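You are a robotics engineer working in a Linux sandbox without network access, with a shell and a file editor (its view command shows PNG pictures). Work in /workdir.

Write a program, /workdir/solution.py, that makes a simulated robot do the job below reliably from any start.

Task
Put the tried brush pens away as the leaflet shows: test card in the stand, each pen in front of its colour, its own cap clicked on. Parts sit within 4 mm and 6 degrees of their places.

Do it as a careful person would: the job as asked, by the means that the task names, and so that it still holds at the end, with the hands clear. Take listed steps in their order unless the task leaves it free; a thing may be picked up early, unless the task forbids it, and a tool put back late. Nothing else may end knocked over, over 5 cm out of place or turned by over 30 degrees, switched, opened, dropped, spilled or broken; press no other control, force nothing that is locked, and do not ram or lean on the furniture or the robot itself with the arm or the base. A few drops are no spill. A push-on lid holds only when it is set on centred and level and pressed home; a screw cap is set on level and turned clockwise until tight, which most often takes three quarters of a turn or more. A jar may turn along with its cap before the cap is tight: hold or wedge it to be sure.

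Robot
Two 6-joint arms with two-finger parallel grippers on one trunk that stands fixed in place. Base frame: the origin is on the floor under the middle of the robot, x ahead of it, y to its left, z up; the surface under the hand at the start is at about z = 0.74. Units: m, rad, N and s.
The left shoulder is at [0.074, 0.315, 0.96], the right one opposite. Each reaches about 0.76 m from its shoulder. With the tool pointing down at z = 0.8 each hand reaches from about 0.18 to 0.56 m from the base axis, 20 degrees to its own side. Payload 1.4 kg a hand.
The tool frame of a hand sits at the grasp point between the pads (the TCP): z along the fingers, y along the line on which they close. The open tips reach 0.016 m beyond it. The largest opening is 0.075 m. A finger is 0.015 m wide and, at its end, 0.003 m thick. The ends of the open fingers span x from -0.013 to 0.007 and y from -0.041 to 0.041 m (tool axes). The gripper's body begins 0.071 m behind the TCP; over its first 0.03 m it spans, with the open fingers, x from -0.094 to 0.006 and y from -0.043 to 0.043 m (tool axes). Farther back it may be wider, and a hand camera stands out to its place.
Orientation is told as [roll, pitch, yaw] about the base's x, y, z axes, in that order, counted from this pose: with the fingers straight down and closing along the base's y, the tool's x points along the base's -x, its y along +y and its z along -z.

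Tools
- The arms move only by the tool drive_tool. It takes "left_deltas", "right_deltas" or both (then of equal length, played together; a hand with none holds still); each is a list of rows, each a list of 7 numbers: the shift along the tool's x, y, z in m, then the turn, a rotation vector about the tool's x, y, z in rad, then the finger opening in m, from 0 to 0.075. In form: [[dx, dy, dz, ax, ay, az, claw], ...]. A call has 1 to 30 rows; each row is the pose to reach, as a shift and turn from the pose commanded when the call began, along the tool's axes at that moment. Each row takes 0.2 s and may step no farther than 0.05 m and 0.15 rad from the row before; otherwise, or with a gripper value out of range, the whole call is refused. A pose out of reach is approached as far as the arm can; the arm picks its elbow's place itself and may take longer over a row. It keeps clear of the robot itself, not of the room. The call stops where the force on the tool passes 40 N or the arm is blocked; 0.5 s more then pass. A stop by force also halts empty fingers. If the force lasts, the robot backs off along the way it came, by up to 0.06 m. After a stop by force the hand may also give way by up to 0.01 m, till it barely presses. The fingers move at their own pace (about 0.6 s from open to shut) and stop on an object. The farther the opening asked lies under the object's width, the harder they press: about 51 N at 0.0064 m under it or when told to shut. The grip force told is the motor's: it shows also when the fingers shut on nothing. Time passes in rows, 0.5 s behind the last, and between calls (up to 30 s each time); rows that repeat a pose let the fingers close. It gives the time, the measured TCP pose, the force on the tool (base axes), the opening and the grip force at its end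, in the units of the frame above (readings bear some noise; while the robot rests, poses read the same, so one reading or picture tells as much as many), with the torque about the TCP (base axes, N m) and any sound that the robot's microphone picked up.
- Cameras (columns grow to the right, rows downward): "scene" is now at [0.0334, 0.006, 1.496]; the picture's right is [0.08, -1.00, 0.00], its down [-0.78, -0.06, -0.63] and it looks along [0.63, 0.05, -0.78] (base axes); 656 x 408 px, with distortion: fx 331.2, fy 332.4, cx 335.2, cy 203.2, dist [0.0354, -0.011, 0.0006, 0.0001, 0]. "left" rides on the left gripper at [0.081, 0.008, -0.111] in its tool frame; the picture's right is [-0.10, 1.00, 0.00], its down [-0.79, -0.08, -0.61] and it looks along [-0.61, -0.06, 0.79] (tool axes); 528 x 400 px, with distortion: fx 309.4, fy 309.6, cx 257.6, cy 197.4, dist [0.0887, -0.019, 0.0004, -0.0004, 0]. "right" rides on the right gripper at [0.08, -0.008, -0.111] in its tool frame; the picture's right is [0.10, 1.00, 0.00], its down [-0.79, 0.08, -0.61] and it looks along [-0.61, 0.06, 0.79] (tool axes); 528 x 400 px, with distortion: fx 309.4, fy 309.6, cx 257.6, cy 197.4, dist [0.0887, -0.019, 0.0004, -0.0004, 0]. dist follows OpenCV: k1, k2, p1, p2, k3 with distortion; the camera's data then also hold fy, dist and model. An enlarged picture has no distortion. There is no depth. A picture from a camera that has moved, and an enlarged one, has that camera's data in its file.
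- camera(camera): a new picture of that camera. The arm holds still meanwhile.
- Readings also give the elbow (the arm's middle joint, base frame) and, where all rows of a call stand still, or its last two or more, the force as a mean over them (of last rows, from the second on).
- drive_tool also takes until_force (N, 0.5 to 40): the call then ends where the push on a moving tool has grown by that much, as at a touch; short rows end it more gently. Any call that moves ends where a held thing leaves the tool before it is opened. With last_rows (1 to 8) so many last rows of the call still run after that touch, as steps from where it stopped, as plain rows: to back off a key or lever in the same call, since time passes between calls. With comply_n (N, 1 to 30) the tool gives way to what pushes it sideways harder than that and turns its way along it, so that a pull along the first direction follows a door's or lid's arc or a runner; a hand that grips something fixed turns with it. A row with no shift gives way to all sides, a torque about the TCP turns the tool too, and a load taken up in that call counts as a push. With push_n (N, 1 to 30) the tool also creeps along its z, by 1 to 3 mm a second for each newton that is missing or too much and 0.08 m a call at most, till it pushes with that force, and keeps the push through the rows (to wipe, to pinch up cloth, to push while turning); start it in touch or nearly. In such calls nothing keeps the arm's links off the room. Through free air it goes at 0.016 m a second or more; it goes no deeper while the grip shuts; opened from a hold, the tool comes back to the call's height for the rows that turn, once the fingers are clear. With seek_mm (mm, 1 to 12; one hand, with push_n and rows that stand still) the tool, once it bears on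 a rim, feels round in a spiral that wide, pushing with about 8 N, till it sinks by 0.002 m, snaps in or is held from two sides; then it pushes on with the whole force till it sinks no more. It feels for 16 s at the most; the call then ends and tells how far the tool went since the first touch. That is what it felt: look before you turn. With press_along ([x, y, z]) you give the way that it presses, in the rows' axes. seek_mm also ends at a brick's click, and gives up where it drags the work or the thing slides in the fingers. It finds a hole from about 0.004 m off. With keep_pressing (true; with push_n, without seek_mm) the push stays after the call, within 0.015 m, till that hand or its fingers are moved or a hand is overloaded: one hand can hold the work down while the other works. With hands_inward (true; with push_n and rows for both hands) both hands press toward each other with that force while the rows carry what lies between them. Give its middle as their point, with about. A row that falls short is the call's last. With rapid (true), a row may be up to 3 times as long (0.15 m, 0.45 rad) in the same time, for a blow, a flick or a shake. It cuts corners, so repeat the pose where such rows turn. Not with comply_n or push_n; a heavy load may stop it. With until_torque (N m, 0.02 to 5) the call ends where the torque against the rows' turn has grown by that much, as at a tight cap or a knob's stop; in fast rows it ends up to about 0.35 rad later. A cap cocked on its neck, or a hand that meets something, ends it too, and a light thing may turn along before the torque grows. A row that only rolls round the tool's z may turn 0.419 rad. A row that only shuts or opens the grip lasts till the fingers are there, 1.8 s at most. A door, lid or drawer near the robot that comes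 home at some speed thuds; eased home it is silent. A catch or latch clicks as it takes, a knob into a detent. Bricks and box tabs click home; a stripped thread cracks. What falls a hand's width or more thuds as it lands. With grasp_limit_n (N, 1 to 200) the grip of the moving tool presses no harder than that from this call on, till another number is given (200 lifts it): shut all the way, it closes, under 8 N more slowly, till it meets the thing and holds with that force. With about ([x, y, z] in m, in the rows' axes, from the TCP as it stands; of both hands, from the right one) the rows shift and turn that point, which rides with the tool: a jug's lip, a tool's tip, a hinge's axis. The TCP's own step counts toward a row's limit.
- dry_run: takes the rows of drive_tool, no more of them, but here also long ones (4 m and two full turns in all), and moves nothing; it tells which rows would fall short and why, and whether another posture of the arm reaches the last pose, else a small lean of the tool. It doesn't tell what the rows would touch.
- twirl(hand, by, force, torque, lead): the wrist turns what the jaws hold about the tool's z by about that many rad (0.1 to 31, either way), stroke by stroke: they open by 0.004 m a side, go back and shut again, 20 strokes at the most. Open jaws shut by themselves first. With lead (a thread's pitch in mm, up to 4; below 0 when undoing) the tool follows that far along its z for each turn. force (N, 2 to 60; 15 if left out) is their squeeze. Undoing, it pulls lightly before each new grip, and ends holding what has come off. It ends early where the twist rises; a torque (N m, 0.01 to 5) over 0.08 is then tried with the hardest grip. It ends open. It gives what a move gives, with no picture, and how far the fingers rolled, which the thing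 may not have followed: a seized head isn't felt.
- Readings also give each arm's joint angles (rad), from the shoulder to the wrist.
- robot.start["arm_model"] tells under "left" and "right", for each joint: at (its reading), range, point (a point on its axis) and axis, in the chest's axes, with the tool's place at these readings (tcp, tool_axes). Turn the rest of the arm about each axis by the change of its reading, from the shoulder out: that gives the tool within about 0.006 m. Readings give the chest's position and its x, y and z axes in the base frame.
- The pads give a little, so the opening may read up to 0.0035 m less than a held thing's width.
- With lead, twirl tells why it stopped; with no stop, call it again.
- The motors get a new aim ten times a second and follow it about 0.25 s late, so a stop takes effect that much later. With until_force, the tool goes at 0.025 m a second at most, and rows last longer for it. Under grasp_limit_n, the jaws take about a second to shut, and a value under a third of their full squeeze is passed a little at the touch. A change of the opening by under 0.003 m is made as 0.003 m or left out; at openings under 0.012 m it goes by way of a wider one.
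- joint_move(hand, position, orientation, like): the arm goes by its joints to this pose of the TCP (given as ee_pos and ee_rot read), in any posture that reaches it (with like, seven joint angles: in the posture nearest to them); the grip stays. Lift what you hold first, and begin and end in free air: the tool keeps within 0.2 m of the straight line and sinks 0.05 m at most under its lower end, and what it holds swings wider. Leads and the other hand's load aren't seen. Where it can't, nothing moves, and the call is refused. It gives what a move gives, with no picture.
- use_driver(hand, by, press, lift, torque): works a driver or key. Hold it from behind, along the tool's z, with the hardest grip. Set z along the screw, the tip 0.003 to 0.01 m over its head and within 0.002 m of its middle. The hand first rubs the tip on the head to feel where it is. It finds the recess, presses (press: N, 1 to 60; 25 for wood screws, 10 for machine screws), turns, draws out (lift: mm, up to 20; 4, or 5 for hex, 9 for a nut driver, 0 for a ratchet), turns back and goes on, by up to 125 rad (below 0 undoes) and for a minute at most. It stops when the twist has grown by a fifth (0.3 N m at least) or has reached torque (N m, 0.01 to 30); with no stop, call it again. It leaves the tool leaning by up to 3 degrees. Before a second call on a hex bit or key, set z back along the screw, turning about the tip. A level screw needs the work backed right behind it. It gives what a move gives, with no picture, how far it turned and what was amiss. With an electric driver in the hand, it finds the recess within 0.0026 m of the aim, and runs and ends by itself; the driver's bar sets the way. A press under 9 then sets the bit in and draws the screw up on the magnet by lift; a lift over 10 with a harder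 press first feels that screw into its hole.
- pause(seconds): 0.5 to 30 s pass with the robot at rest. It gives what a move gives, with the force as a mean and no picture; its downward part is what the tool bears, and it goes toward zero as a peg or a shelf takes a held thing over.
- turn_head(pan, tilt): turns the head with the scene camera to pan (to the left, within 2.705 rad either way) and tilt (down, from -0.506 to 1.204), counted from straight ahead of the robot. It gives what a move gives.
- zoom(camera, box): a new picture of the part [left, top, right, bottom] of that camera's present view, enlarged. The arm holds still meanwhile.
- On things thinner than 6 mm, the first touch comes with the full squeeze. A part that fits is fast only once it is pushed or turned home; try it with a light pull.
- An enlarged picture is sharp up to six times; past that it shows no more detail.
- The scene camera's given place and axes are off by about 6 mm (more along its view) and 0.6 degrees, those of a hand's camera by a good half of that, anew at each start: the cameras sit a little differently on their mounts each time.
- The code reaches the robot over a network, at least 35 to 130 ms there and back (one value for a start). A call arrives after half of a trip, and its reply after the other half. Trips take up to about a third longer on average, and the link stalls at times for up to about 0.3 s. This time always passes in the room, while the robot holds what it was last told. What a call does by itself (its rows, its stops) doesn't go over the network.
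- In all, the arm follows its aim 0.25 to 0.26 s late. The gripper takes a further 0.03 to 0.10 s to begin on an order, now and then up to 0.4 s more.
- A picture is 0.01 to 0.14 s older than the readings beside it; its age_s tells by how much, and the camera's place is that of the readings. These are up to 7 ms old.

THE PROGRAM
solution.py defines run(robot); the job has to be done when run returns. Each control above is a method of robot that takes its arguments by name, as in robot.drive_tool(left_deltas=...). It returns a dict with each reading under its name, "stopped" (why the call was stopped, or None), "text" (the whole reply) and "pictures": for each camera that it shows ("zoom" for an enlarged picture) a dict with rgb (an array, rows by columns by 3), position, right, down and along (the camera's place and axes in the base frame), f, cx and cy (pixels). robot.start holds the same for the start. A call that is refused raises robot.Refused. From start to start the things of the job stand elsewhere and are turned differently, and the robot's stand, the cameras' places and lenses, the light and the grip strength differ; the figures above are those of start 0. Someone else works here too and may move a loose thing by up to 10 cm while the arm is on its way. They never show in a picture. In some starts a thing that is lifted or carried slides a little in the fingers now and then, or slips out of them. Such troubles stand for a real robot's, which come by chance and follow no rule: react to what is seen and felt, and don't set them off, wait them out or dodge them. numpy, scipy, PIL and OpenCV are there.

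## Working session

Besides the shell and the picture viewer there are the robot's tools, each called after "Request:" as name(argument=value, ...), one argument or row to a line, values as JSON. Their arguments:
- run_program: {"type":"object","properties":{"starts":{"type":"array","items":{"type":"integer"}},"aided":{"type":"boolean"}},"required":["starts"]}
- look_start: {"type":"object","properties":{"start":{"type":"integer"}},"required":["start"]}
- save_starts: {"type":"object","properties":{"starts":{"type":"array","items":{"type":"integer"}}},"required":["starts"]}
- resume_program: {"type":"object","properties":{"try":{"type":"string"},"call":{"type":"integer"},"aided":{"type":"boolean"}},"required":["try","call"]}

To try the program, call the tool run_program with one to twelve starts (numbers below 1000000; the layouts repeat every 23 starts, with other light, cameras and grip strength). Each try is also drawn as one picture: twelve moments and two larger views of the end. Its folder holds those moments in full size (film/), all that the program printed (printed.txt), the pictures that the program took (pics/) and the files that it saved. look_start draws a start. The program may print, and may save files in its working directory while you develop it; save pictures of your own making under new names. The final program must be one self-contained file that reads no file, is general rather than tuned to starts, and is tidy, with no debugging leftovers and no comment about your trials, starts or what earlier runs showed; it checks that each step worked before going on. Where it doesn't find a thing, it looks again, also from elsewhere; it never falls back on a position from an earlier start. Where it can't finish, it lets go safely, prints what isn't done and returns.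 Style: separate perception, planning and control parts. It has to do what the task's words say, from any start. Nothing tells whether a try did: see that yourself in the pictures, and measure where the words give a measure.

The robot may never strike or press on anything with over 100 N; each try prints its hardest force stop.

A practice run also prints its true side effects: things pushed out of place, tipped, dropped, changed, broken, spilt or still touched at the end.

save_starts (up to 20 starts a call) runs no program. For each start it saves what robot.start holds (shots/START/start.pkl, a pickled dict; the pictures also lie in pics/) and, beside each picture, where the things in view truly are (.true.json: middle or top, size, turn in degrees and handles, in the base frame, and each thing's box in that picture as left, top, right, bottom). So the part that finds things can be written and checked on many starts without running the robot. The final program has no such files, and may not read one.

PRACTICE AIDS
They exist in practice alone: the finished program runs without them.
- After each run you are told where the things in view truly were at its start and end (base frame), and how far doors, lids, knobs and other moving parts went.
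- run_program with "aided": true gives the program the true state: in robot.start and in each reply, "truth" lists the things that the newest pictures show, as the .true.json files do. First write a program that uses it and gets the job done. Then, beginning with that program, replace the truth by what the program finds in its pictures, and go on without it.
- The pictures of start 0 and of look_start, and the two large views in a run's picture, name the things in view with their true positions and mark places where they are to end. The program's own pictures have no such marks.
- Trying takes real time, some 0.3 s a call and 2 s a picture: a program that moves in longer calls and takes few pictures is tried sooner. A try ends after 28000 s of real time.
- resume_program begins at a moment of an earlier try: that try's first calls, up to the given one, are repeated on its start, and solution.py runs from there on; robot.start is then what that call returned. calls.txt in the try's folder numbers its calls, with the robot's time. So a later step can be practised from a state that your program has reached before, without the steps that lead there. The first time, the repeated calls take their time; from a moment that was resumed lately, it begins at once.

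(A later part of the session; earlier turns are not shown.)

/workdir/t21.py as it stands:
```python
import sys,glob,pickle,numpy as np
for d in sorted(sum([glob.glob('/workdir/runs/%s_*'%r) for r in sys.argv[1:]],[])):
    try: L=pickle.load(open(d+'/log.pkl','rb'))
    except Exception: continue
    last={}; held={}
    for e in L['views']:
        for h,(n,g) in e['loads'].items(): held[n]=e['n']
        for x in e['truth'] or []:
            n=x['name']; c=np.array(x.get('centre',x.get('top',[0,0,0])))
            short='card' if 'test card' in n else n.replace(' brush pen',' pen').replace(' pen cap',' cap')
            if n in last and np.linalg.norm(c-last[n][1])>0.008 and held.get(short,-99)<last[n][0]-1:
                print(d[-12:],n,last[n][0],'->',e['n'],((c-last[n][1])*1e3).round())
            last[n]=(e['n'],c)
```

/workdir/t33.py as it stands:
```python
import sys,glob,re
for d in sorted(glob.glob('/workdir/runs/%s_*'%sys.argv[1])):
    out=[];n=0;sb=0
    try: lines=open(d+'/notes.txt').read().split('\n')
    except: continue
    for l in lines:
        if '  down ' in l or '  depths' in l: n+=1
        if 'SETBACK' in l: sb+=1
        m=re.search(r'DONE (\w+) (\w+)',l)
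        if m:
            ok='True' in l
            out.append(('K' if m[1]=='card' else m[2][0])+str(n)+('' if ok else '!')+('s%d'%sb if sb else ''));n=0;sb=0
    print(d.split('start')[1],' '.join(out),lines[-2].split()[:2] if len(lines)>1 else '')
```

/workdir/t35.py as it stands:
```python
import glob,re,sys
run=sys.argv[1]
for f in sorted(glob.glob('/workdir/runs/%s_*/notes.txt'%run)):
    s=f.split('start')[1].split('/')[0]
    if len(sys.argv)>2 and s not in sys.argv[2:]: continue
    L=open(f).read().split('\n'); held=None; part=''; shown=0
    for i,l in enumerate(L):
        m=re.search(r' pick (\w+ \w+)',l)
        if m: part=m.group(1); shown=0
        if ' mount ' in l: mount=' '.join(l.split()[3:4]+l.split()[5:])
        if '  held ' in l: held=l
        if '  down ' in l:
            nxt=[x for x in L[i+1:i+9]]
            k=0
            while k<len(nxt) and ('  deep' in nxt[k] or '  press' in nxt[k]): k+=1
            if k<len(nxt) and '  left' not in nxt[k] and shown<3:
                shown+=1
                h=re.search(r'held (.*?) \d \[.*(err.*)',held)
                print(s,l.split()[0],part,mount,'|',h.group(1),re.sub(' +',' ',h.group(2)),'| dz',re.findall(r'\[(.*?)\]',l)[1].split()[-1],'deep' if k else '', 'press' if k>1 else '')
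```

```bash
cd /workdir; grep "SETBACK\|NOT SEATED" runs/029_*/notes.txt | cut -c15-130; python3 t33.py 029 2>&1 | cut -c1-150; OMP_NUM_THREADS=1 python3 t21.py 029 2>&1 | cut -c5-100 | head -30; python3 t35.py 029 | cut -c1-140 | head -30; cat runs/029_*/notes.txt | grep " enters" | sed 's/.*enters//' | python3 -c "
import sys,numpy as np
R=[np.array(l.strip()[1:-1].split(),float) for l in sys.stdin]
print(len(R),sum(len(r)==0 for r in R),np.sort([r.max() for r in R if len(r)])[:8])"
```

```text
463/notes.txt:#710 1245s SETBACK out of the right hand's reach 
486/notes.txt:#181 375s SETBACK out of the right hand's reach 
486/notes.txt:#1015 1735s SETBACK out of the left hand's reach 
489/notes.txt:#600 1129s SETBACK no way on with the red cap 
489/notes.txt:#600 1129s SETBACK no way on with the red cap 
489/notes.txt:#600 1129s SETBACK no way on with the red cap 
489/notes.txt:#600 1129s SETBACK no way on with the red cap 
463 K2 p1 p1 p1 p1 p1 p1 c1 c1 c1 c2s1 c1 c1 ['#851', '1493s']
474 K1 p1 p2 p1 p1 p1 p1 c1 c1 c1 c1 c1 c2 ['#712', '1275s']
477 K1 p1 p1 p1 p1 p1 p1 c1 c1 c1 c1 c1 c1 ['#725', '1314s']
480 K2 p1 p1 p1 p1 p1 p1 c1 c1 c1 c1 c1 c1 ['#710', '1386s']
482 K3 p1 p1 p1 p4 p1 p1 c1 c2 c1 c1 c1 c1 ['#759', '1359s']
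484 K4 p1 p1 p1 p1 p1 p1 c1 c1 c1 c1 c1 c1 ['#754', '1392s']
485 K1 p1 p1 p1 p1 p1 p1 c1 c1 c1 c1 c1 c0! c1 ['#764', '1340s']
486 K5s1 p1 p1 p1 p1 p1 p1 c1 c1 c2 c1 c2 c8s1 ['#1047', '1791s']
488 K2 p1 p1 p1 p1 p1 p1 c1 c1 c1 c1 c1 c1 ['#737', '1352s']
489 K1 p1 p1 p1 p1 p1 p1 c1 c1 c1 c1 c0!s4 c1 c1 ['#745', '1423s']
492 K2 p1 p1 p3 p1 p1 p1 c1 c0! c1 c1 c1 c1 c1 ['#696', '1287s']
503 K1 p1 p1 p1 p1 p1 p1 c1 c1 c1 c1 c1 c1 ['#718', '1295s']
start463 blue brush pen 381 -> 386 [ 8. -4.  0.]
start463 purple brush pen 381 -> 386 [ 9. -4.  0.]
start463 notched pen rest 381 -> 386 [ 9. -4.  0.]
start463 green pen cap 644 -> 650 [-9. -3. -1.]
start477 yellow pen cap 515 -> 520 [11.  7.  2.]
start477 purple pen cap 515 -> 520 [ 9. 10.  2.]
start480 wooden card rest 84 -> 91 [-25. -10.   0.]
start484 blue pen cap 590 -> 596 [-47.  30.  -7.]
start484 purple pen cap 590 -> 596 [  6. -17.   0.]
start486 blue pen cap 685 -> 690 [15.  4.  0.]
start486 purple pen cap 685 -> 690 [14.  4.  0.]
start486 wooden peg board 685 -> 690 [14.  4.  0.]
start488 wooden card rest 83 -> 90 [-31. -12.   0.]
start503 wooden card rest 79 -> 86 [-25. -14.   0.]
463 #234 red pen right phi-104 s79 | s1.0:0/0 r1.3:49/66 l0.3:67/82 l0.3:48/72 err[ 2 -1 1] tilt 0.4/0 | dz -1.9 deep 
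463 #299 orange pen right phi-121 s93 | s0.4:6/6 r1.4:49/75 l0.3:50/95 err[1 0 2] tilt 0.8/1 | dz 1.8 deep 
463 #356 yellow pen right phi-120 s83 | s0.5:0/0 r1.8:49/73 l0.3:42/51 l0.3:71/95 err[ 1 -1 2] tilt 0.4/0 | dz -4.5 deep 
463 #415 green pen right phi-136 s81 | s0.3:42/43 r0.5:53/75 l0.3:72/83 err[2 1 1] tilt 0.1/1 | dz 1.7 deep 
463 #485 blue pen right phi-121 s74 | s0.5:0/0 r1.4:46/66 l0.3:54/75 l0.3:57/80 err[1 0 1] tilt 0.7/1 | dz -0.4 deep 
463 #545 purple pen right phi-135 s96 | s0.4:22/31 r1.4:59/76 l0.3:76/95 err[ 1 -1 1] tilt 1.0/0 | dz 0.8 deep 
463 #704 blue cap right phi-131 s35 | s0.4:6/20 r0.4:35/37 l0.4:28/33 err[0 1 0] tilt 2.0/4 | dz -13.8  
474 #162 red pen right phi-120 s83 | s3.9:0/0 r1.4:48/64 l0.3:57/79 l0.3:70/79 err[1 1 2] tilt 0.3/0 | dz -0.3 deep 
474 #217 orange pen right phi-135 s80 | s0.3:11/11 r0.3:61/72 l0.3:46/78 err[1 0 2] tilt 0.2/1 | dz -6.9  
474 #227 orange pen right phi-135 s80 | s0.3:0/0 r0.4:62/81 l0.3:45/77 err[1 0 2] tilt 0.9/1 | dz 0.6 deep 
474 #283 yellow pen right phi-135 s80 | s0.3:0/0 r0.4:62/73 l0.3:56/79 l0.3:57/74 err[0 0 2] tilt 0.4/0 | dz -0.7 deep 
474 #333 green pen right phi-135 s81 | s0.3:0/0 r0.4:53/75 l0.3:62/79 err[0 1 2] tilt 0.4/0 | dz 1.3 deep 
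474 #388 blue pen right phi-120 s82 | s2.8:0/0 r1.4:44/65 l0.3:63/78 l0.3:64/80 err[ 0 -1 1] tilt 0.6/1 | dz -0.6 deep 
474 #438 purple pen right phi-150 s82 | s0.3:47/67 r0.3:64/74 l0.3:57/80 err[0 0 3] tilt 0.3/0 | dz 1.4 deep 
474 #693 purple cap right phi-149 s41 | s0.4:8/19 r0.4:33/44 l0.4:40/44 err[ 1 0 -1] tilt 0.1/1 | dz -11.1  
477 #190 red pen right phi-105 s81 | s0.5:0/0 r1.8:43/65 l0.3:45/51 l0.3:68/77 err[ 1 -1 1] tilt 0.1/0 | dz -0.8 deep 
477 #243 orange pen right phi-120 s79 | s0.6:0/0 r1.8:45/61 l0.3:57/71 l0.3:49/77 err[0 0 2] tilt 0.8/1 | dz -0.9 deep 
477 #295 yellow pen right phi-135 s82 | s0.3:20/21 r0.8:69/75 l0.3:64/76 err[1 0 2] tilt 0.6/0 | dz 0.8 deep 
477 #348 green pen right phi-135 s78 | s0.3:34/37 r1.8:56/67 l0.3:63/78 err[1 0 2] tilt 0.3/0 | dz 0.1 deep 
477 #402 blue pen right phi-135 s83 | s0.3:0/0 r1.8:47/68 l0.3:64/78 l0.3:60/80 err[1 0 3] tilt 0.6/0 | dz -0.3 deep 
477 #462 purple pen right phi-135 s82 | s0.5:15/15 r1.4:45/65 l0.3:56/65 err[1 0 2] tilt 0.5/1 | dz -0.8 deep 
480 #202 red pen right phi-106 s82 | s0.8:0/0 r1.8:45/71 l0.3:58/79 l0.3:61/72 err[1 0 2] tilt 0.6/0 | dz 1.4 deep 
480 #264 orange pen right phi-119 s82 | s0.4:0/0 r1.8:51/67 l0.3:50/78 l0.3:47/78 err[0 0 1] tilt 0.4/1 | dz -0.9 deep 
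480 #316 yellow pen right phi-120 s82 | s0.5:0/0 r1.8:45/67 l0.3:58/78 l0.3:51/79 err[0 0 1] tilt 0.1/0 | dz 0.7 deep 
480 #365 green pen right phi-121 s82 | s0.5:0/0 r1.8:42/68 l0.3:60/81 l0.3:60/80 err[1 0 2] tilt 0.2/0 | dz -0.6 deep 
480 #416 blue pen right phi-121 s82 | s3.1:0/0 r1.4:46/67 l0.3:64/81 l0.3:65/79 err[ 2 -2 1] tilt 0.8/1 | dz -0.9 deep 
480 #470 purple pen right phi-135 s82 | s0.4:38/41 r0.4:59/83 l0.3:62/76 err[1 1 2] tilt 0.1/0 | dz 0.2 deep 
482 #214 red pen right phi-105 s82 | s4.0:0/0 r1.8:40/73 l0.3:67/76 l0.3:56/74 err[ 1 -1 2] tilt 0.2/0 | dz 1.3 deep 
482 #271 orange pen right phi-135 s83 | s0.3:35/37 r0.4:64/77 l0.3:67/81 err[1 0 2] tilt 0.5/1 | dz 1.9 deep 
482 #324 yellow pen right phi-135 s85 | s0.3:0/0 r0.4:50/77 l0.3:67/79 err[1 0 2] tilt 0.1/0 | dz 0.3 deep 
72 0 [0.83 0.98 0.99 0.99 0.99 0.99 1.   1.  ]
```

View /workdir/runs/029_start486/film.png

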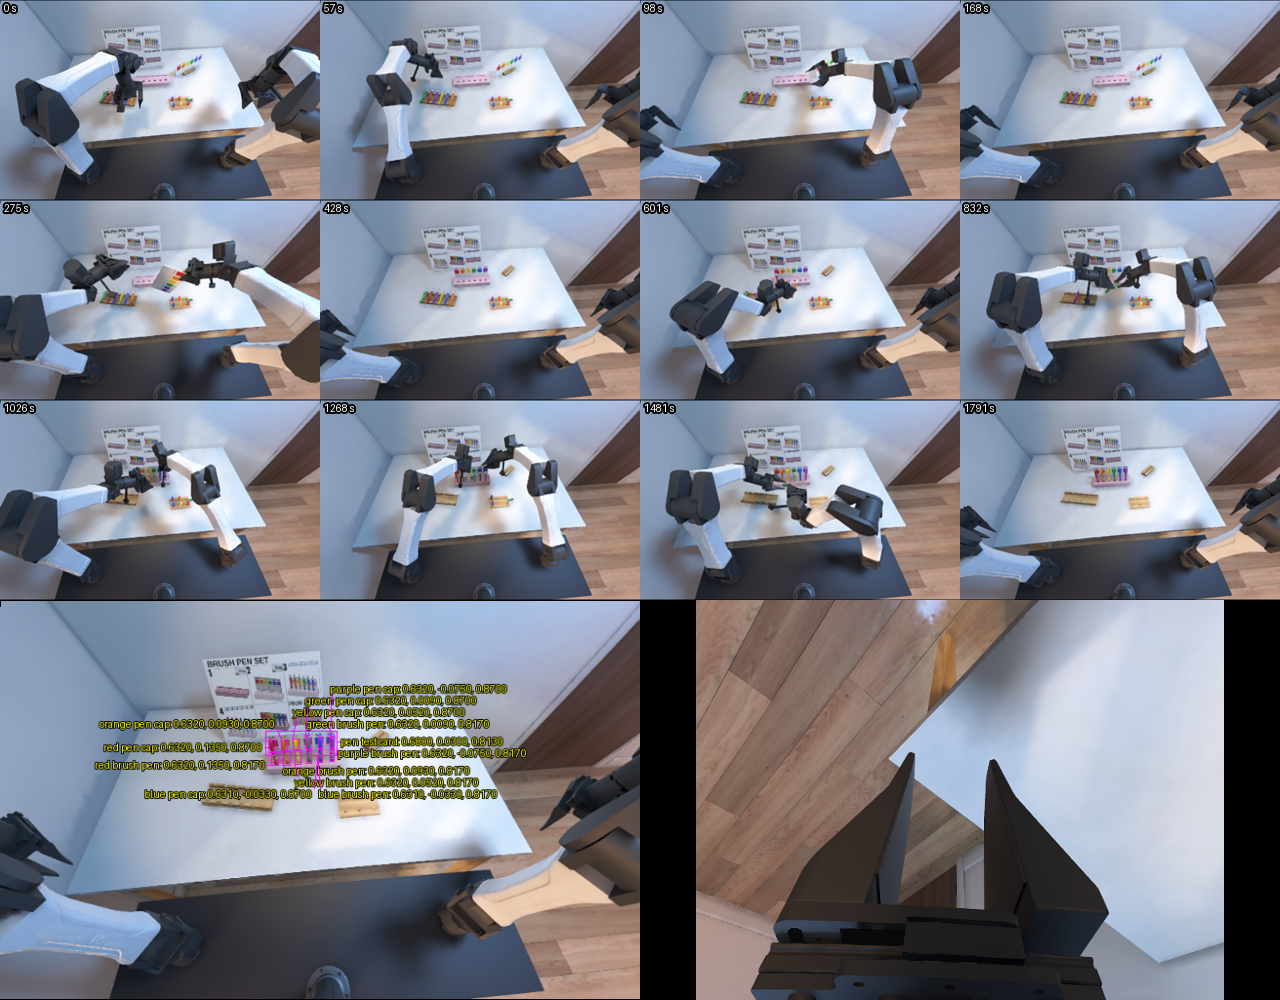

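```bash
cd /workdir && ls && wc -l parts/* && cat build.sh && cat names.py
```

```text
V0.pkl
__pycache__
a.py
b.py
build.sh
calls.py
e1.py
e10.py
e11.py
e12.py
e13.py
e14.py
e2.py
e3.py
e4.py
e5.py
e6.py
e7.py
e8.py
e9.py
ed.py
fitm.py
fitm2.py
g0.py
g1.py
geo.py
geo2.py
hull.py
k0.py
lag.py
lib.py
mock.py
mont.py
names.py
ov.py
p.py
parts
pics
runs
sfm.py
shots
sim.py
solution.py
src
stands0.json
start0
sync.py
t1.py
t10.py
t11.py
t12.py
t13.py
t14.py
t15.py
t16.py
t17.py
t17b.py
t18.py
t19.py
t19b.py
t2.py
t20.py
t21.py
t22.py
t23.py
t24.py
t25.py
t26.py
t27.py
t28.py
t29.py
t3.py
t30.py
t31.py
t32.py
t33.py
t34.py
t35.py
t36.py
t37.py
t38.py
t4.py
t5.py
t6.py
t7.py
t8.py
t9.py
t9b.py
tr.py
tr2.py
truths.py
world.py
   309 parts/00_base.py
   169 parts/10_shapes.py
   384 parts/20_vision.py
   464 parts/25_things.py
   124 parts/30_paths.py
   407 parts/35_plans.py
   208 parts/40_control.py
   347 parts/50_setup.py
   533 parts/60_job.py
  2945 total
#!/bin/bash
# build.sh [experiment.py] [watchdog seconds]: dev build; build.sh final: the plain program (lines ending in #D dropped)
cd /workdir
if [ "$1" = final ]; then cat parts/*.py | grep -v '#D$' > solution.py; else
{ cat parts/*.py; sed "s/WATCH/${2:-1500}/" src/dev.py; [ -n "$1" ] && cat $1; } > solution.py; fi
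python3 -m py_compile solution.py
import ast,builtins,sys
src=open('/workdir/solution.py').read(); t=ast.parse(src)
defined=set(dir(builtins)); used={}
for n in ast.walk(t):
    if isinstance(n,(ast.FunctionDef,ast.ClassDef)): defined.add(n.name)
    elif isinstance(n,ast.arg): defined.add(n.arg)
    elif isinstance(n,ast.Name):
        if isinstance(n.ctx,ast.Store): defined.add(n.id)
        else: used[n.id]=used.get(n.id,0)+1
    elif isinstance(n,ast.alias): defined.add((n.asname or n.name).split('.')[0])
    elif isinstance(n,ast.ExceptHandler) and n.name: defined.add(n.name)
    elif isinstance(n,ast.Attribute): used[n.attr+'.']=1
print('undefined',[u for u in used if not u.endswith('.') and u not in defined])
print('unused',[d for d in defined-set(dir(builtins)) if d not in used and d+'.' not in used])
attrs={n.attr for n in ast.walk(t) if isinstance(n,ast.Attribute) and isinstance(n.value,ast.Name) and n.value.id in('self','hand','job','part','view','arm') and isinstance(n.ctx,ast.Load)}
stored={n.attr for n in ast.walk(t) if isinstance(n,ast.Attribute) and isinstance(n.ctx,ast.Store)}
print('unknown attrs',attrs-stored-defined)
print('long',[i+1 for i,l in enumerate(src.split('\n')) if len(l)>120 and not l.endswith('#D')])
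```

```bash
cd /workdir && cat parts/60_job.py
```

```text
class Job(Workplace):
    """Taking, passing on and mounting the parts."""

    def plan_for(self, part):
        arms = {name: hand.arm for name, hand in self.rig.hands.items()}
        things = self.things(without=part)
        return Plan(arms, part.kind, self.stand @ part.seat, ROOM + things, self.middle,
                    free_spots(part.kind, free_place(part.kind, self.stand, things)))

    @property
    def middle(self):
        """Where the hands meet."""
        return np.array([self.stand[0, 3] - 0.18, 0.0, 0.95])

    def holder(self, part):
        return next((hand for hand in self.rig.hands.values() if hand.load is part), None)

    def pen_under(self, part):
        """The pen that a cap goes on; None for other parts."""
        return dict(zip(self.caps, self.pens)).get(part)

    def check_hold(self, hand):
        if not hand.holds(hand.load.kind):
            raise Setback("the %s is not in the %s hand" % (hand.load.name, hand.name))

    # ---- short moves

    def move(self, hand, tool, speed=0.05, rest=4):
        """Take a hand straight to a pose."""
        stopped = hand.glide(tool, speed, rest)
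        if stopped:
            raise Setback("the %s hand was stopped: %s" % (hand.name, stopped))

    def close_in(self, hand, entry, tool):
        """Bring open fingers along their length to an entry pose, on to a pose, and shut them."""
        self.move(hand, backed(entry, 0.028))
        hand.settle()
        self.move(hand, entry, 0.04)
        note('  close_in', hand.name, 'miss', mm(hand.miss()))  #D
        if norm(hand.miss()) > 0.007:
            raise Setback("the %s hand's fingers have met something" % hand.name)
        if travel_between(entry, tool) > 0.002:
            self.move(hand, tool, 0.03)
        hand.set_opening(0.0)

    def withdraw(self, hand):
        """Draw a hand out of a tight place: back, up or both, as it stays clearest."""
        tool, shape, obstacles = hand.tool, self.carried(hand), self.obstacles(hand)
        ways = np.array([shifted(backed(tool, back), up * UP) for back, up in
                         ((STANDOFF, 0), (0.035, 0), (0, 0.045), (0.03, 0.03), (0.015, 0.03), (0.02, 0), (0, 0.02))])
        stages = np.array([between(tool, way, [0.2, 0.4, 0.7, 1.0]) for way in ways])
        merit = shape.clearance(stages, obstacles, 0.012).sum(1) - 0.0005 * np.arange(len(ways))
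        self.move(hand, ways[np.argmax(merit + np.minimum(hand.arm.solve(stages)[1].min(1), 0))], rest=0)

    def let_go(self, hand, opening):
        """Open the fingers and draw them back."""
        hand.load = None
        hand.set_opening(opening)
        way = backed(hand.tool, STANDOFF)
        if hand.arm.solve(way)[1] > 0:
            self.move(hand, way, rest=0)
        else:
            self.withdraw(hand)

    # ---- looking at held parts

    def look_at_load(self, hand, camera, slack):
        view = self.rig.look(camera, place(hand.tool @ hand.grip, hand.load.kind.corners), 0.02)
        view.slack = slack
        return view

    def measure_held(self, hand, views, expected, shift, turn):
        """The pose of a held part and the Fit; where it does not show as expected, it may have slid or swivelled."""
        part, results = hand.load, []
        for slide, swivel, random in ((1, 1, None), (3, 3, self.random), (2, 8, self.random)):
            guess = Guess(expected, hand.tool, np.multiply(shift, [slide, 1, slide]), np.multiply(turn, [1, swivel, 1]))
            results.append(measure(views, part.kind, part.colour, guess, random))
            if results[-1][1].support > 0.65:
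                break
        frame, fit = max(results, key=lambda result: result[1].count)
        note('  held', ' '.join('%s%.1f:%d/%d' % (v.camera[0], v.slack * 1e3, a.sum(), s.sum()) for v, a, s in zip(views, fit.agree, fit.sought)), len(results), mm(fit.x[:6]), desc(inverse(hand.tool) @ frame, part), off(self, part, frame))  #D
        if fit.support < 0.35:
            raise Setback("the %s does not show in the %s hand" % (part.name, hand.name))
        return frame, fit

    def measure_grip(self, hand, views):
        """Measure how a part lies between the pads, with the hand's camera and some other views."""
        part = hand.load
        if part.kind is not CARD:
            views = [self.look_at_load(hand, hand.name, 0.0003), *views]
        expected = hand.tool @ HANDLINGS[part.kind].squared(hand.grip)
        frame = self.measure_held(hand, views, expected, [0.004, 0.0005, 0.004], [0.012, 0.06, 0.012])[0]
        hand.grip = inverse(hand.tool) @ frame
        if part.kind is CAP and lead_of(views, CAP, part.colour, frame) < -0.25:
            hand.grip = CAP.reversed(hand.grip)
            raise Setback("the %s is the other way round" % part.name)

    def watch(self, holder, points, directions):
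        """Bring the free hand to where it sees some points from about one of some directions.

        It stays out of the holder's way down and back. Returns the cameras to look with.
        """
        hand, middle = self.rig.other(holder), points.mean(0)
        seated = shifted(holder.tool, -0.045 * UP)
        later = [arm_shape(holder.arm, holder.arm.solve(tool)[0], 0.04) for tool in (seated, backed(seated, STANDOFF))]
        q = viewpoints(hand.arm, self.rig.lenses[hand.name], points, self.carried(hand),
                       sum(later, self.obstacles(hand)), self.random, (0.14, 0.42), 0.035, 12000)
        if not len(q):
            return ["scene", holder.name]
        eyes = hand.arm.camera(q)[:, :3, 3]
        merit = ((unit(eyes - middle) @ np.transpose(directions)).max(1) - 2.5 * norm(eyes - middle)
                 - 0.2 * joint_distance(q, hand.joints))
        screen = arm_shape(holder.arm, holder.joints, holder.width) + self.things(self.pen_under(holder.load))
        best = np.argsort(-merit)[:60]
        hidden = np.array([screen.hides(eye, points, 0.003).mean() for eye in eyes[best]])
        self.travel(hand, q[best[np.argmax(merit[best] - 2 * hidden)]])
        return ["scene", holder.name, hand.name]

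    def find_drift(self, hand, views):
        """Correct an arm that is plainly off, by what its camera and the others show of it."""
        def renew_views():
            for view in views:
                view.frame = self.rig.camera_pose(view.camera)
                view.screen = self.things_in_stand() + self.rig.arms_before(view.camera)

        hand.arm.drift = np.zeros(3)
        renew_views()
        contents = [part for part in self.parts if part.placed]
        shifts, doubts = likely_drifts(hand.arm, hand.tool[:3, 3])
        score = -doubts
        for view in views:
            if view.camera == hand.name:
                score += landmark_score(view, self.stand, contents, -shifts)
            elif hand.load:
                score += likeness([view], hand.load.kind, hand.load.colour, shifted(hand.tool @ hand.grip, shifts))
        note('  drift', hand.name, mm(shifts[score.argmax()]), '%.2f %.2f' % (score[0], score.max()))  #D
        if score.max() > score[0] + 0.2:
            hand.arm.drift = shifts[score.argmax()]
            renew_views()

    def tied_views(self, part, cameras, points, hands):
        """Views of a held part, tied to the stand near some points, or a cap's to its pen; the hands may be off."""
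        pen = self.pen_under(part)
        views = [self.rig.look(camera, points, 0.02 if camera == "scene" else 0.04, self.things_in_stand())
                 for camera in cameras]
        for hand in hands:
            self.find_drift(hand, views)
        for view in views:
            register_near(view, self.stand, points.mean(0), self.loads())
            if pen:
                screen = view.screen
                view.screen = self.things_in_stand(pen) + self.loads() + self.rig.arms_before(view.camera)
                register_on_point(view, pen)
                view.screen = screen
        return views

    def sight_over_stand(self, hand, cameras, points):
        """Measure a held part over the stand; where one way stays vague, the free hand also looks from across it."""
        part, watcher = hand.load, self.rig.other(hand)
        views = self.tied_views(part, cameras, points, [watcher, hand] if watcher.name in cameras else [hand])
        spread = [0.003, 0.002, 0.003], [0.008, 0.03, 0.008]
        frame, fit = self.measure_held(hand, views, hand.tool @ hand.grip, *spread)
        vague = vaguest_way(fit, hand.tool, frame[:3, 3])
        note('  vague', mm(vague[:2]))  #D
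        if part.kind is not CARD and norm(vague) > 0.0008:
            if watcher.name in self.watch(hand, points, np.cross([UP, -UP], unit(vague))):
                views += self.tied_views(part, [watcher.name], points, [watcher])
                frame, fit = self.measure_held(hand, views, hand.tool @ hand.grip, *spread)
                note('  vague2', mm(vaguest_way(fit, hand.tool, frame[:3, 3])[:2]))  #D
        hand.grip = inverse(hand.tool) @ frame

    def aim(self, hand, cameras, points, lead, target):
        """Sight a held part and move to the tool pose that `target` then gives, till its leading
        point is where it was thought to be. Returns False if the grip calls for a new plan."""
        for sighting in range(4):
            planned, thought = hand.grip, place(hand.tool @ hand.grip, lead)
            self.sight_over_stand(hand, cameras, points)
            if not sighting and travel_between(inverse(planned), inverse(hand.grip)) > 0.012:
                return False
            surprise = norm(place(hand.tool @ hand.grip, lead) - thought)
            note('  surprise', mm(place(hand.tool @ hand.grip, lead) - thought))  #D
            self.move(hand, target(), 0.03)
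            if surprise < 0.003:
                break
        return True

    # ---- the steps

    def look_closely(self, part, hand, overview):
        """Measure a resting part anew, from the hand that is about to take it."""
        if part.kind is CARD:
            view = self.rig.look("scene", part.corners, 0.03)
            frame, fit = measure([view], CARD, "any", card_guess(part.frame))
            found = fit.support > 0.5 or not view.shows(place(part.frame, CARD.squares)).sum() > 1
        else:
            others = sum([other.kind.shape.at(other.frame) for other in self.pens + self.caps
                          if other.frame is not None and other is not part], Shape())
            view = self.rig.look(hand.name, part.corners, 0.02, others)
            if others.hides(view.eye, place(part.frame, [part.kind.middle]), 0.002)[0]:
                return
            view.slack, overview.slack = 0.0003, 0.003
            frame, quality = pin_down([view, overview], part.kind, part.colour, [part.frame], self.random)
            found = quality > 1.0 and likeness([view], part.kind, part.colour, frame[None])[0] > 0.4
        note('  seen', found, frame is not None and (mm(frame[:3, 3] - part.frame[:3, 3]), off(self, part, frame)))  #D
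        part.frame = frame if found else None
        if not found:
            raise Setback("the %s is not where it was" % part.name)

    def pick(self, part, plan):
        """Take a part from where it rests, after a close look."""
        hands, seen_by = self.rig.hands, None
        overview = self.rig.look("scene", part.corners, 0.02)
        if part.kind is not CARD and not overview.shows(part.corners).all():
            self.park_hands()
            overview = self.rig.look("scene", part.corners, 0.02)
        for looks_left in (3, 2, 1, 0):
            way = plan.best_pick(part.frame, {name: hands[name].joints for name in HANDS}, part.failed_picks)
            if way is None:
                raise Setback("no way to take the %s" % part.name)
            hand = hands[way.hand]
            standoffs = backed(way.entry, np.array([[1.0], [0.8], [0.6]]) * STANDOFF)
            standoff = standoffs[np.argmax(np.minimum(hand.arm.solve(standoffs)[1], 0.01))]
            if seen_by is hand and travel_between(hand.tool, standoff) < 0.035:
                break
            self.travel(hand, hand.arm.solve(standoff)[0], opening=way.opening)
            if looks_left < 2 and seen_by is hand:
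                break
            self.look_closely(part, hand, overview)
            seen_by = hand
        note('pick', part.name, hand.name, '%.2f' % way.cost, desc(way.grip, part), '%.3f' % way.opening, 'dip %.0f' % np.degrees(np.arcsin(-way.tool[2, 2])))  #D
        hand.opening = way.opening
        part.failed_picks.append(way.tool)
        frame, part.frame = part.frame, None
        self.close_in(hand, way.entry, way.tool)
        hand.load, hand.grip = part, inverse(hand.tool) @ (way.tool @ way.grip if part.kind is CARD else frame)
        self.check_hold(hand)
        if travel_between(way.tool, way.exit) > 0.002:
            self.move(hand, way.exit, 0.03)
        if part.kind is CARD and in_rest(frame):
            self.furniture["card rest"] = CARD_REST.at(hand.tool @ hand.grip)
        lifted = shifted(hand.tool, np.array([[LIFT], [0.03]]) * UP)
        self.move(hand, lifted[np.argmax(np.minimum(hand.arm.solve(lifted)[1], 0.0))])
        self.check_hold(hand)
        self.measure_grip(hand, [self.look_at_load(hand, "scene", 0.003)])
        part.failed_picks.clear()

    def hand_over(self, giver, new_grip):
        """Pass a part to the other hand; tells whether the arms can meet for it."""
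        part, taker = giver.load, self.rig.other(giver)
        handling = HANDLINGS[part.kind]
        joints = find_meeting(giver.arm, taker.arm, handling, giver.grip, new_grip, self.middle,
                              ROOM + self.things(), self.random)
        if joints is None:
            return False
        self.travel(giver, joints[0])
        self.check_hold(giver)
        tool, planned = taker.arm.tool(joints[1]), giver.grip
        overview = self.look_at_load(giver, "scene", 0.003)
        self.travel(taker, taker.arm.solve(backed(tool, STANDOFF))[0], opening=handling.wide)
        view = self.look_at_load(giver, "scene" if part.kind is CARD else taker.name, 0.002)
        self.measure_grip(giver, [view, overview])
        if travel_between(giver.tool @ planned @ inverse(new_grip), giver.tool @ giver.grip @ inverse(new_grip)) > 0.02:
            return True
        frame = giver.tool @ giver.grip
        if part.kind is not CARD:
            view.slack = 0.0003
            frame = measure([view], part.kind, part.colour, Guess(frame, tool, 0.0018, 0.006))[0]
        tool = handling.nearest_tool(frame, new_grip, tool)
        self.close_in(taker, tool, tool)
        if not taker.holds(part.kind):
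            self.let_go(taker, handling.wide)
            raise Setback("the %s hand missed the %s" % (taker.name, part.name))
        taker.load, taker.grip = part, inverse(taker.tool) @ frame
        self.let_go(giver, handling.wide)
        self.check_hold(taker)
        cameras = ["scene"] if part.kind is CARD else ["scene", giver.name]
        self.measure_grip(taker, [self.look_at_load(taker, camera, 0.003) for camera in cameras])
        return True

    def set_down(self, hand, tool):
        """Lower a held part onto the table, to a pose of the tool, and let it go."""
        part = hand.load
        self.travel(hand, hand.arm.solve(shifted(tool, 0.03 * UP))[0])
        self.move(hand, shifted(tool, -0.001 * UP), 0.03)
        part.frame = None if part.kind is CARD else tool @ hand.grip
        self.let_go(hand, HANDLINGS[part.kind].wide)

    def put_down(self, hand, tool):
        """Set a part on the table where the tool's pose has it, to take it anew."""
        spot = tool @ hand.grip
        self.travel(hand, hand.arm.solve(shifted(tool, 0.03 * UP))[0])
        self.check_hold(hand)
        self.measure_grip(hand, [self.look_at_load(hand, "scene", 0.003)])
        self.set_down(hand, HANDLINGS[hand.load.kind].nearest_tool(spot, hand.grip, tool))
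        return True

    def hover(self, hand, tool):
        """Bring a held part to over the stand; tells whether the stand has stayed meanwhile."""
        planned, q = self.stand, hand.arm.solve(tool)[0]
        self.travel(hand, q)
        hidden = not self.track_stand()
        if hidden:
            self.check_stand()
        stayed = travel_between(planned, self.stand) < 0.008
        if hidden and stayed:
            self.travel(hand, q)
        self.check_hold(hand)
        return stayed

    def start_afresh(self, hand):
        """Before another try at the stand, see that it is still there."""
        hand.anchor()
        if not self.track_stand():
            raise Setback("the stand is not where it was")

    def mount(self, hand, tool):
        """Lower a pen into its hole or a cap onto its pen, and leave it there."""
        part = hand.load
        handling, pen = HANDLINGS[part.kind], self.pen_under(part) or part
        part.lean = np.zeros(3)

        def at(height, aside=np.zeros(3)):
            frame = shifted(self.stand @ part.seat, height * UP + pen.lean + aside)
            return handling.nearest_tool(frame, hand.grip, tool)

        def home():
            if part.kind is CAP:
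                return self.click_on(hand)
            return enters_hole(self.tied_views(part, cameras, points, []), self.stand @ part.seat, part.colour)

        def height():
            return (hand.tool @ hand.grip - self.stand @ part.seat)[2, 3]

        if not self.hover(hand, at(handling.entry + 0.012)):
            return True
        lowest, low = (handling.entry + 0.002, handling.entry - 0.009) if part.kind is PEN else (0.012, 0.008)
        region = box_corners([-0.008, -0.008, lowest], [0.008, 0.008, handling.entry + 0.045])
        points = place(self.stand @ part.seat, region)
        self.rig.sounds.clear()
        for attempt in range(9):
            if attempt % 3 == 0:
                direction = about(2, (0.0, 0.7, -0.7)[attempt // 3]) @ hand.tool[:3, 1]
                cameras = self.watch(hand, points, [direction, -direction])
            if not self.aim(hand, cameras, points, np.zeros(3), lambda: at(handling.entry + 0.009)):
                return True
            aside = 0.0012 * (attempt > 1) * about(2, 2.4 * attempt)[0]
            self.move(hand, at(handling.entry + 0.006, aside), 0.03)
            hand.settle(hand.grip[:3, 3], 0.002)
            miss = hand.miss(hand.grip[:3, 3])  #D
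            self.move(hand, at(low, aside), 0.025)
            note('  down', mm(miss), mm(hand.miss(hand.grip[:3, 3])), hand.force)  #D
            self.check_hold(hand)
            if height() < low + 0.005:
                self.move(hand, shifted(hand.tool, (0.002 - height()) * UP - 0.8 * pen.lean), 0.03)
                note('  deep', mm(height()), hand.force)  #D
                if height() < 0.01 and home():
                    break
            self.move(hand, shifted(hand.tool, (handling.entry + 0.009 - height()) * UP), 0.04)
            self.start_afresh(hand)
        else:
            raise Setback("the %s does not go into its place" % part.name)
        part.frame, part.placed = self.stand @ part.seat, True
        self.let_go(hand, handling.loose)
        note('  left', true_of(part) and (true_of(part)['centre'], true_of(part)['tilt']))  #D
        return True

    def slot_in(self, hand, tool):
        """Work the card into the slot, the corner under the hand first, and leave it there."""
        card, handling = hand.load, HANDLINGS[CARD]
        side = 1.0 if pinched_at(hand.grip)[1] >= 0 else -1.0
        lean = -turn_of((inverse(self.stand) @ tool @ hand.grip)[:3, :3])[1]
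        corners = np.outer([side, -side], [0, CARD_LENGTH / 2, 0])
        tilted, deep = (handling.TILT, handling.INSET), min(0.7 * depth_at(lean), 0.006)

        def at(*arguments):
            return self.stand @ card_in_slot(side, lean, *arguments) @ inverse(hand.grip)

        def levelled_in():
            """With the near corner in, slide it to the slot's end and lower the far one."""
            for press in (0.0005, 0.0015, 0.0025, None):
                self.check_hold(hand)
                self.track_stand()
                self.sight_over_stand(hand, cameras, points)
                ends = place(inverse(self.stand) @ hand.tool @ hand.grip, corners)
                inside = -ends[:, 2] > 0.0008
                note('  depths', '%.0f' % np.degrees(lean), mm(-ends[:, 2]), mm(ends[:, 0] - SLOT_X))  #D
                if inside[1] or not inside[0] or press is None:
                    return inside.all() and abs(ends[:, 0] - SLOT_X).max() < 0.003
                self.move(hand, [at(deep, 0.8 * handling.TILT, -press), at(deep, -0.008, 0.0005 - press)], 0.02)
                hand.settle(tolerance=0.0)

        if not self.hover(hand, at(-0.012, *tilted)):
            return True
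        points = place(self.stand, box_corners([0, -0.06 * side, 0], [SLOT_X, side * CARD_LENGTH / 2, 0.115]))
        cameras = self.watch(hand, points, [self.stand[:3, :3] @ unit([-0.55, -0.75 * side, 0.35])])
        cameras.remove(hand.name)
        hand.anchor()
        self.move(hand, at(-0.012, *tilted), 0.03)
        for widening in (1.0, 1.15, 1.3) * 3:
            if not self.aim(hand, cameras, points, corners[0], lambda: at(-0.007, *tilted)):
                return True
            self.move(hand, at(-0.003, *tilted), 0.02, rest=0)
            hand.sway(place(hand.grip, corners[0]), handling.SWEEPS * [widening, 1, 1] @ self.stand[:3, :3].T)
            if levelled_in():
                break
            self.move(hand, shifted(hand.tool, 0.016 * (hand.tool @ hand.grip)[:3, 2]), 0.03)
            self.move(hand, at(-0.012, *tilted), 0.03, rest=0)
            self.start_afresh(hand)
            self.move(hand, at(-0.012, *tilted), 0.03)
        else:
            raise Setback("the card does not go into the slot")
        if depth_at(lean) > 0.01:
            self.move(hand, at(depth_at(lean)), 0.03)
        if lean > 0.03:
            upright = self.stand @ card_in_slot(side, -0.015, min(depth_at(lean) + 0.003, SLOT_DEPTH))
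            hand.set_opening(handling.wide)
            self.rig.look(cameras[-1], points, 0.03)  #D
            self.move(hand, handling.follow_through(hand.arm, upright, hand.grip, lean), 0.025)
            self.rig.look(cameras[-1], points, 0.03); note('  through', true_of(card) and (true_of(card)['centre'], true_of(card)['tilt']), hand.force)  #D
        card.frame, card.placed = self.stand @ card.seat, True
        self.let_go(hand, handling.wide)
        return True

    def click_on(self, hand):
        """Press the cap down, ever harder while something bears it, until it clicks; tells whether it did."""
        def clicked():
            return any("snap" in sound or "click" in sound for sound in self.rig.sounds)

        for force in (10, 16, 21, 26, 31):
            if clicked() or hand.miss(hand.grip[:3, 3])[2] > 0.012 or hand.push(hand.grip[:3, 3], -force * UP):
                break
            note('  press', force, hand.force, self.rig.sounds, true_of(hand.load) and (true_of(hand.load)['centre'], true_of(hand.load)['tilt']))  #D
        hand.push(hand.grip[:3, 3], 0 * UP)
        return clicked()

    def recover(self):
        """After a setback: give up what is no longer held, and get the hands clear."""
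        for hand in self.rig.hands.values():
            with contextlib.suppress(*TROUBLES):
                if hand.load and not hand.holds(hand.load.kind):
                    hand.load = None
                if not hand.load and hand.opening == 0:
                    hand.set_opening(0.03)
                if self.carried(hand).clearance(hand.tool, self.obstacles(hand)) < 0.01:
                    self.withdraw(hand)

    def advance(self, hand):
        """Take the next step with the part in a hand."""
        part = hand.load
        steps = {"mount": self.slot_in if part.kind is CARD else self.mount,
                 "hand over": self.hand_over, "put down": self.put_down}
        for _, step, target in self.plan_for(part).next_steps(hand.name, hand.grip)[:8]:
            note(step, hand.name, '%.2f' % _, desc(target if step == 'hand over' else hand.grip, part))  #D
            if steps[step](hand, target):
                return
        raise Setback("no way on with the %s" % part.name)

    def put_away(self, part):
        """Take a part, and bring it step by step to its place, as far as that goes."""
        patience = MOST_SETBACKS if part.kind is CARD else part.setbacks + 4
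        for step in range(20):
            hand = self.holder(part)
            if (step and hand is None) or part.setbacks >= patience:
                break
            try:
                self.advance(hand) if hand else self.pick(part, self.plan_for(part))
            except TROUBLES as trouble:
                note('SETBACK', trouble, '' if isinstance(trouble, Setback) else traceback.format_exc()[-600:])  #D
                part.set_back(trouble)
                self.recover()
        else:
            part.set_back("it does not stay in the grip")
        note('DONE', part.name, part.placed, true_of(part) and (true_of(part)['centre'], true_of(part)['tilt']))  #D

    def empty_hands(self):
        """Put down what the hands still hold."""
        for hand in list(self.rig.hands.values()) * 3:
            if hand.load:
                try:
                    point = free_place(hand.load.kind, self.stand, self.things())
                    self.set_down(hand, way_down(hand.arm, hand.load.kind, hand.grip, point,
                                                 ROOM + self.things(), self.random))
                except TROUBLES:
                    self.recover()
        if any(hand.load for hand in self.rig.hands.values()):
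            raise Setback("a hand cannot put down what it holds")

    def next_part(self):
        """The card, then the pens, then the caps, and of each the easiest first; None at the end."""
        due = [part for part in [self.card, *self.pens] if part.due]
        due += [cap for pen, cap in zip(self.pens, self.caps) if cap.due and pen.placed]
        return min(due, default=None, key=lambda part: (
            (CARD, PEN, CAP).index(part.kind), part.setbacks // 3,
            part.frame is None or not is_upright(part.frame), -part.seat[1, 3]))

    def work(self):
        """Put the parts away one by one, with a look round before and after each."""
        failures = 0
        for _ in range(80):
            try:
                self.empty_hands()
                self.survey()
            except TROUBLES as trouble:
                note('SETBACK in survey', trouble, '' if isinstance(trouble, Setback) else traceback.format_exc()[-600:])  #D
                failures += 1
                if failures > 10:
                    raise
                self.recover()
                continue
            part = self.next_part()
            if part is None:
                return
            save_state(self, '%d' % LOG['n'])  #D
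            if part.frame is not None:
                self.put_away(part)


def run(robot):
    job = Job(robot)
    for step in job.get_to_know, job.work:
        try:
            step()
        except TROUBLES as trouble:
            print("Stopped:", trouble)
            break
    for step in job.empty_hands, job.park_hands:
        with contextlib.suppress(*TROUBLES):
            step()
    for part in job.parts:
        if not part.placed:
            print("Not done: the %s is not in its place (%s)." % (part.name, part.trouble))
```

```bash
cd /workdir && ./build.sh final && python3 names.py && wc -l solution.py && awk 'length>120 {print FILENAME": "FNR": "$0}' parts/*.py | grep -v '#D$'; grep -n "note(\|true_of\|truth\|save_state\|LOG\|open(" solution.py | head
```

```text
undefined []
unused ['__add__', '_', 'run']
unknown attrs set()
long [937, 1104, 1202]
2916 solution.py
parts/25_things.py: 75:         return (paleness * shown).mean() + (view.sample(view.project(brush), view.tint(colour)) * view.shows(brush)).mean()
parts/25_things.py: 242:     round_about, along = np.cos(angles) * toward + np.sin(angles) * side, np.cos(angles) * side - np.sin(angles) * toward
parts/25_things.py: 343:         leaning = Guess(upright_on(frame[:3, 2], mouth), pose(position=mouth), [0.005, 0.005, 0.002], [0.25, 0.25, 0.01])
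```

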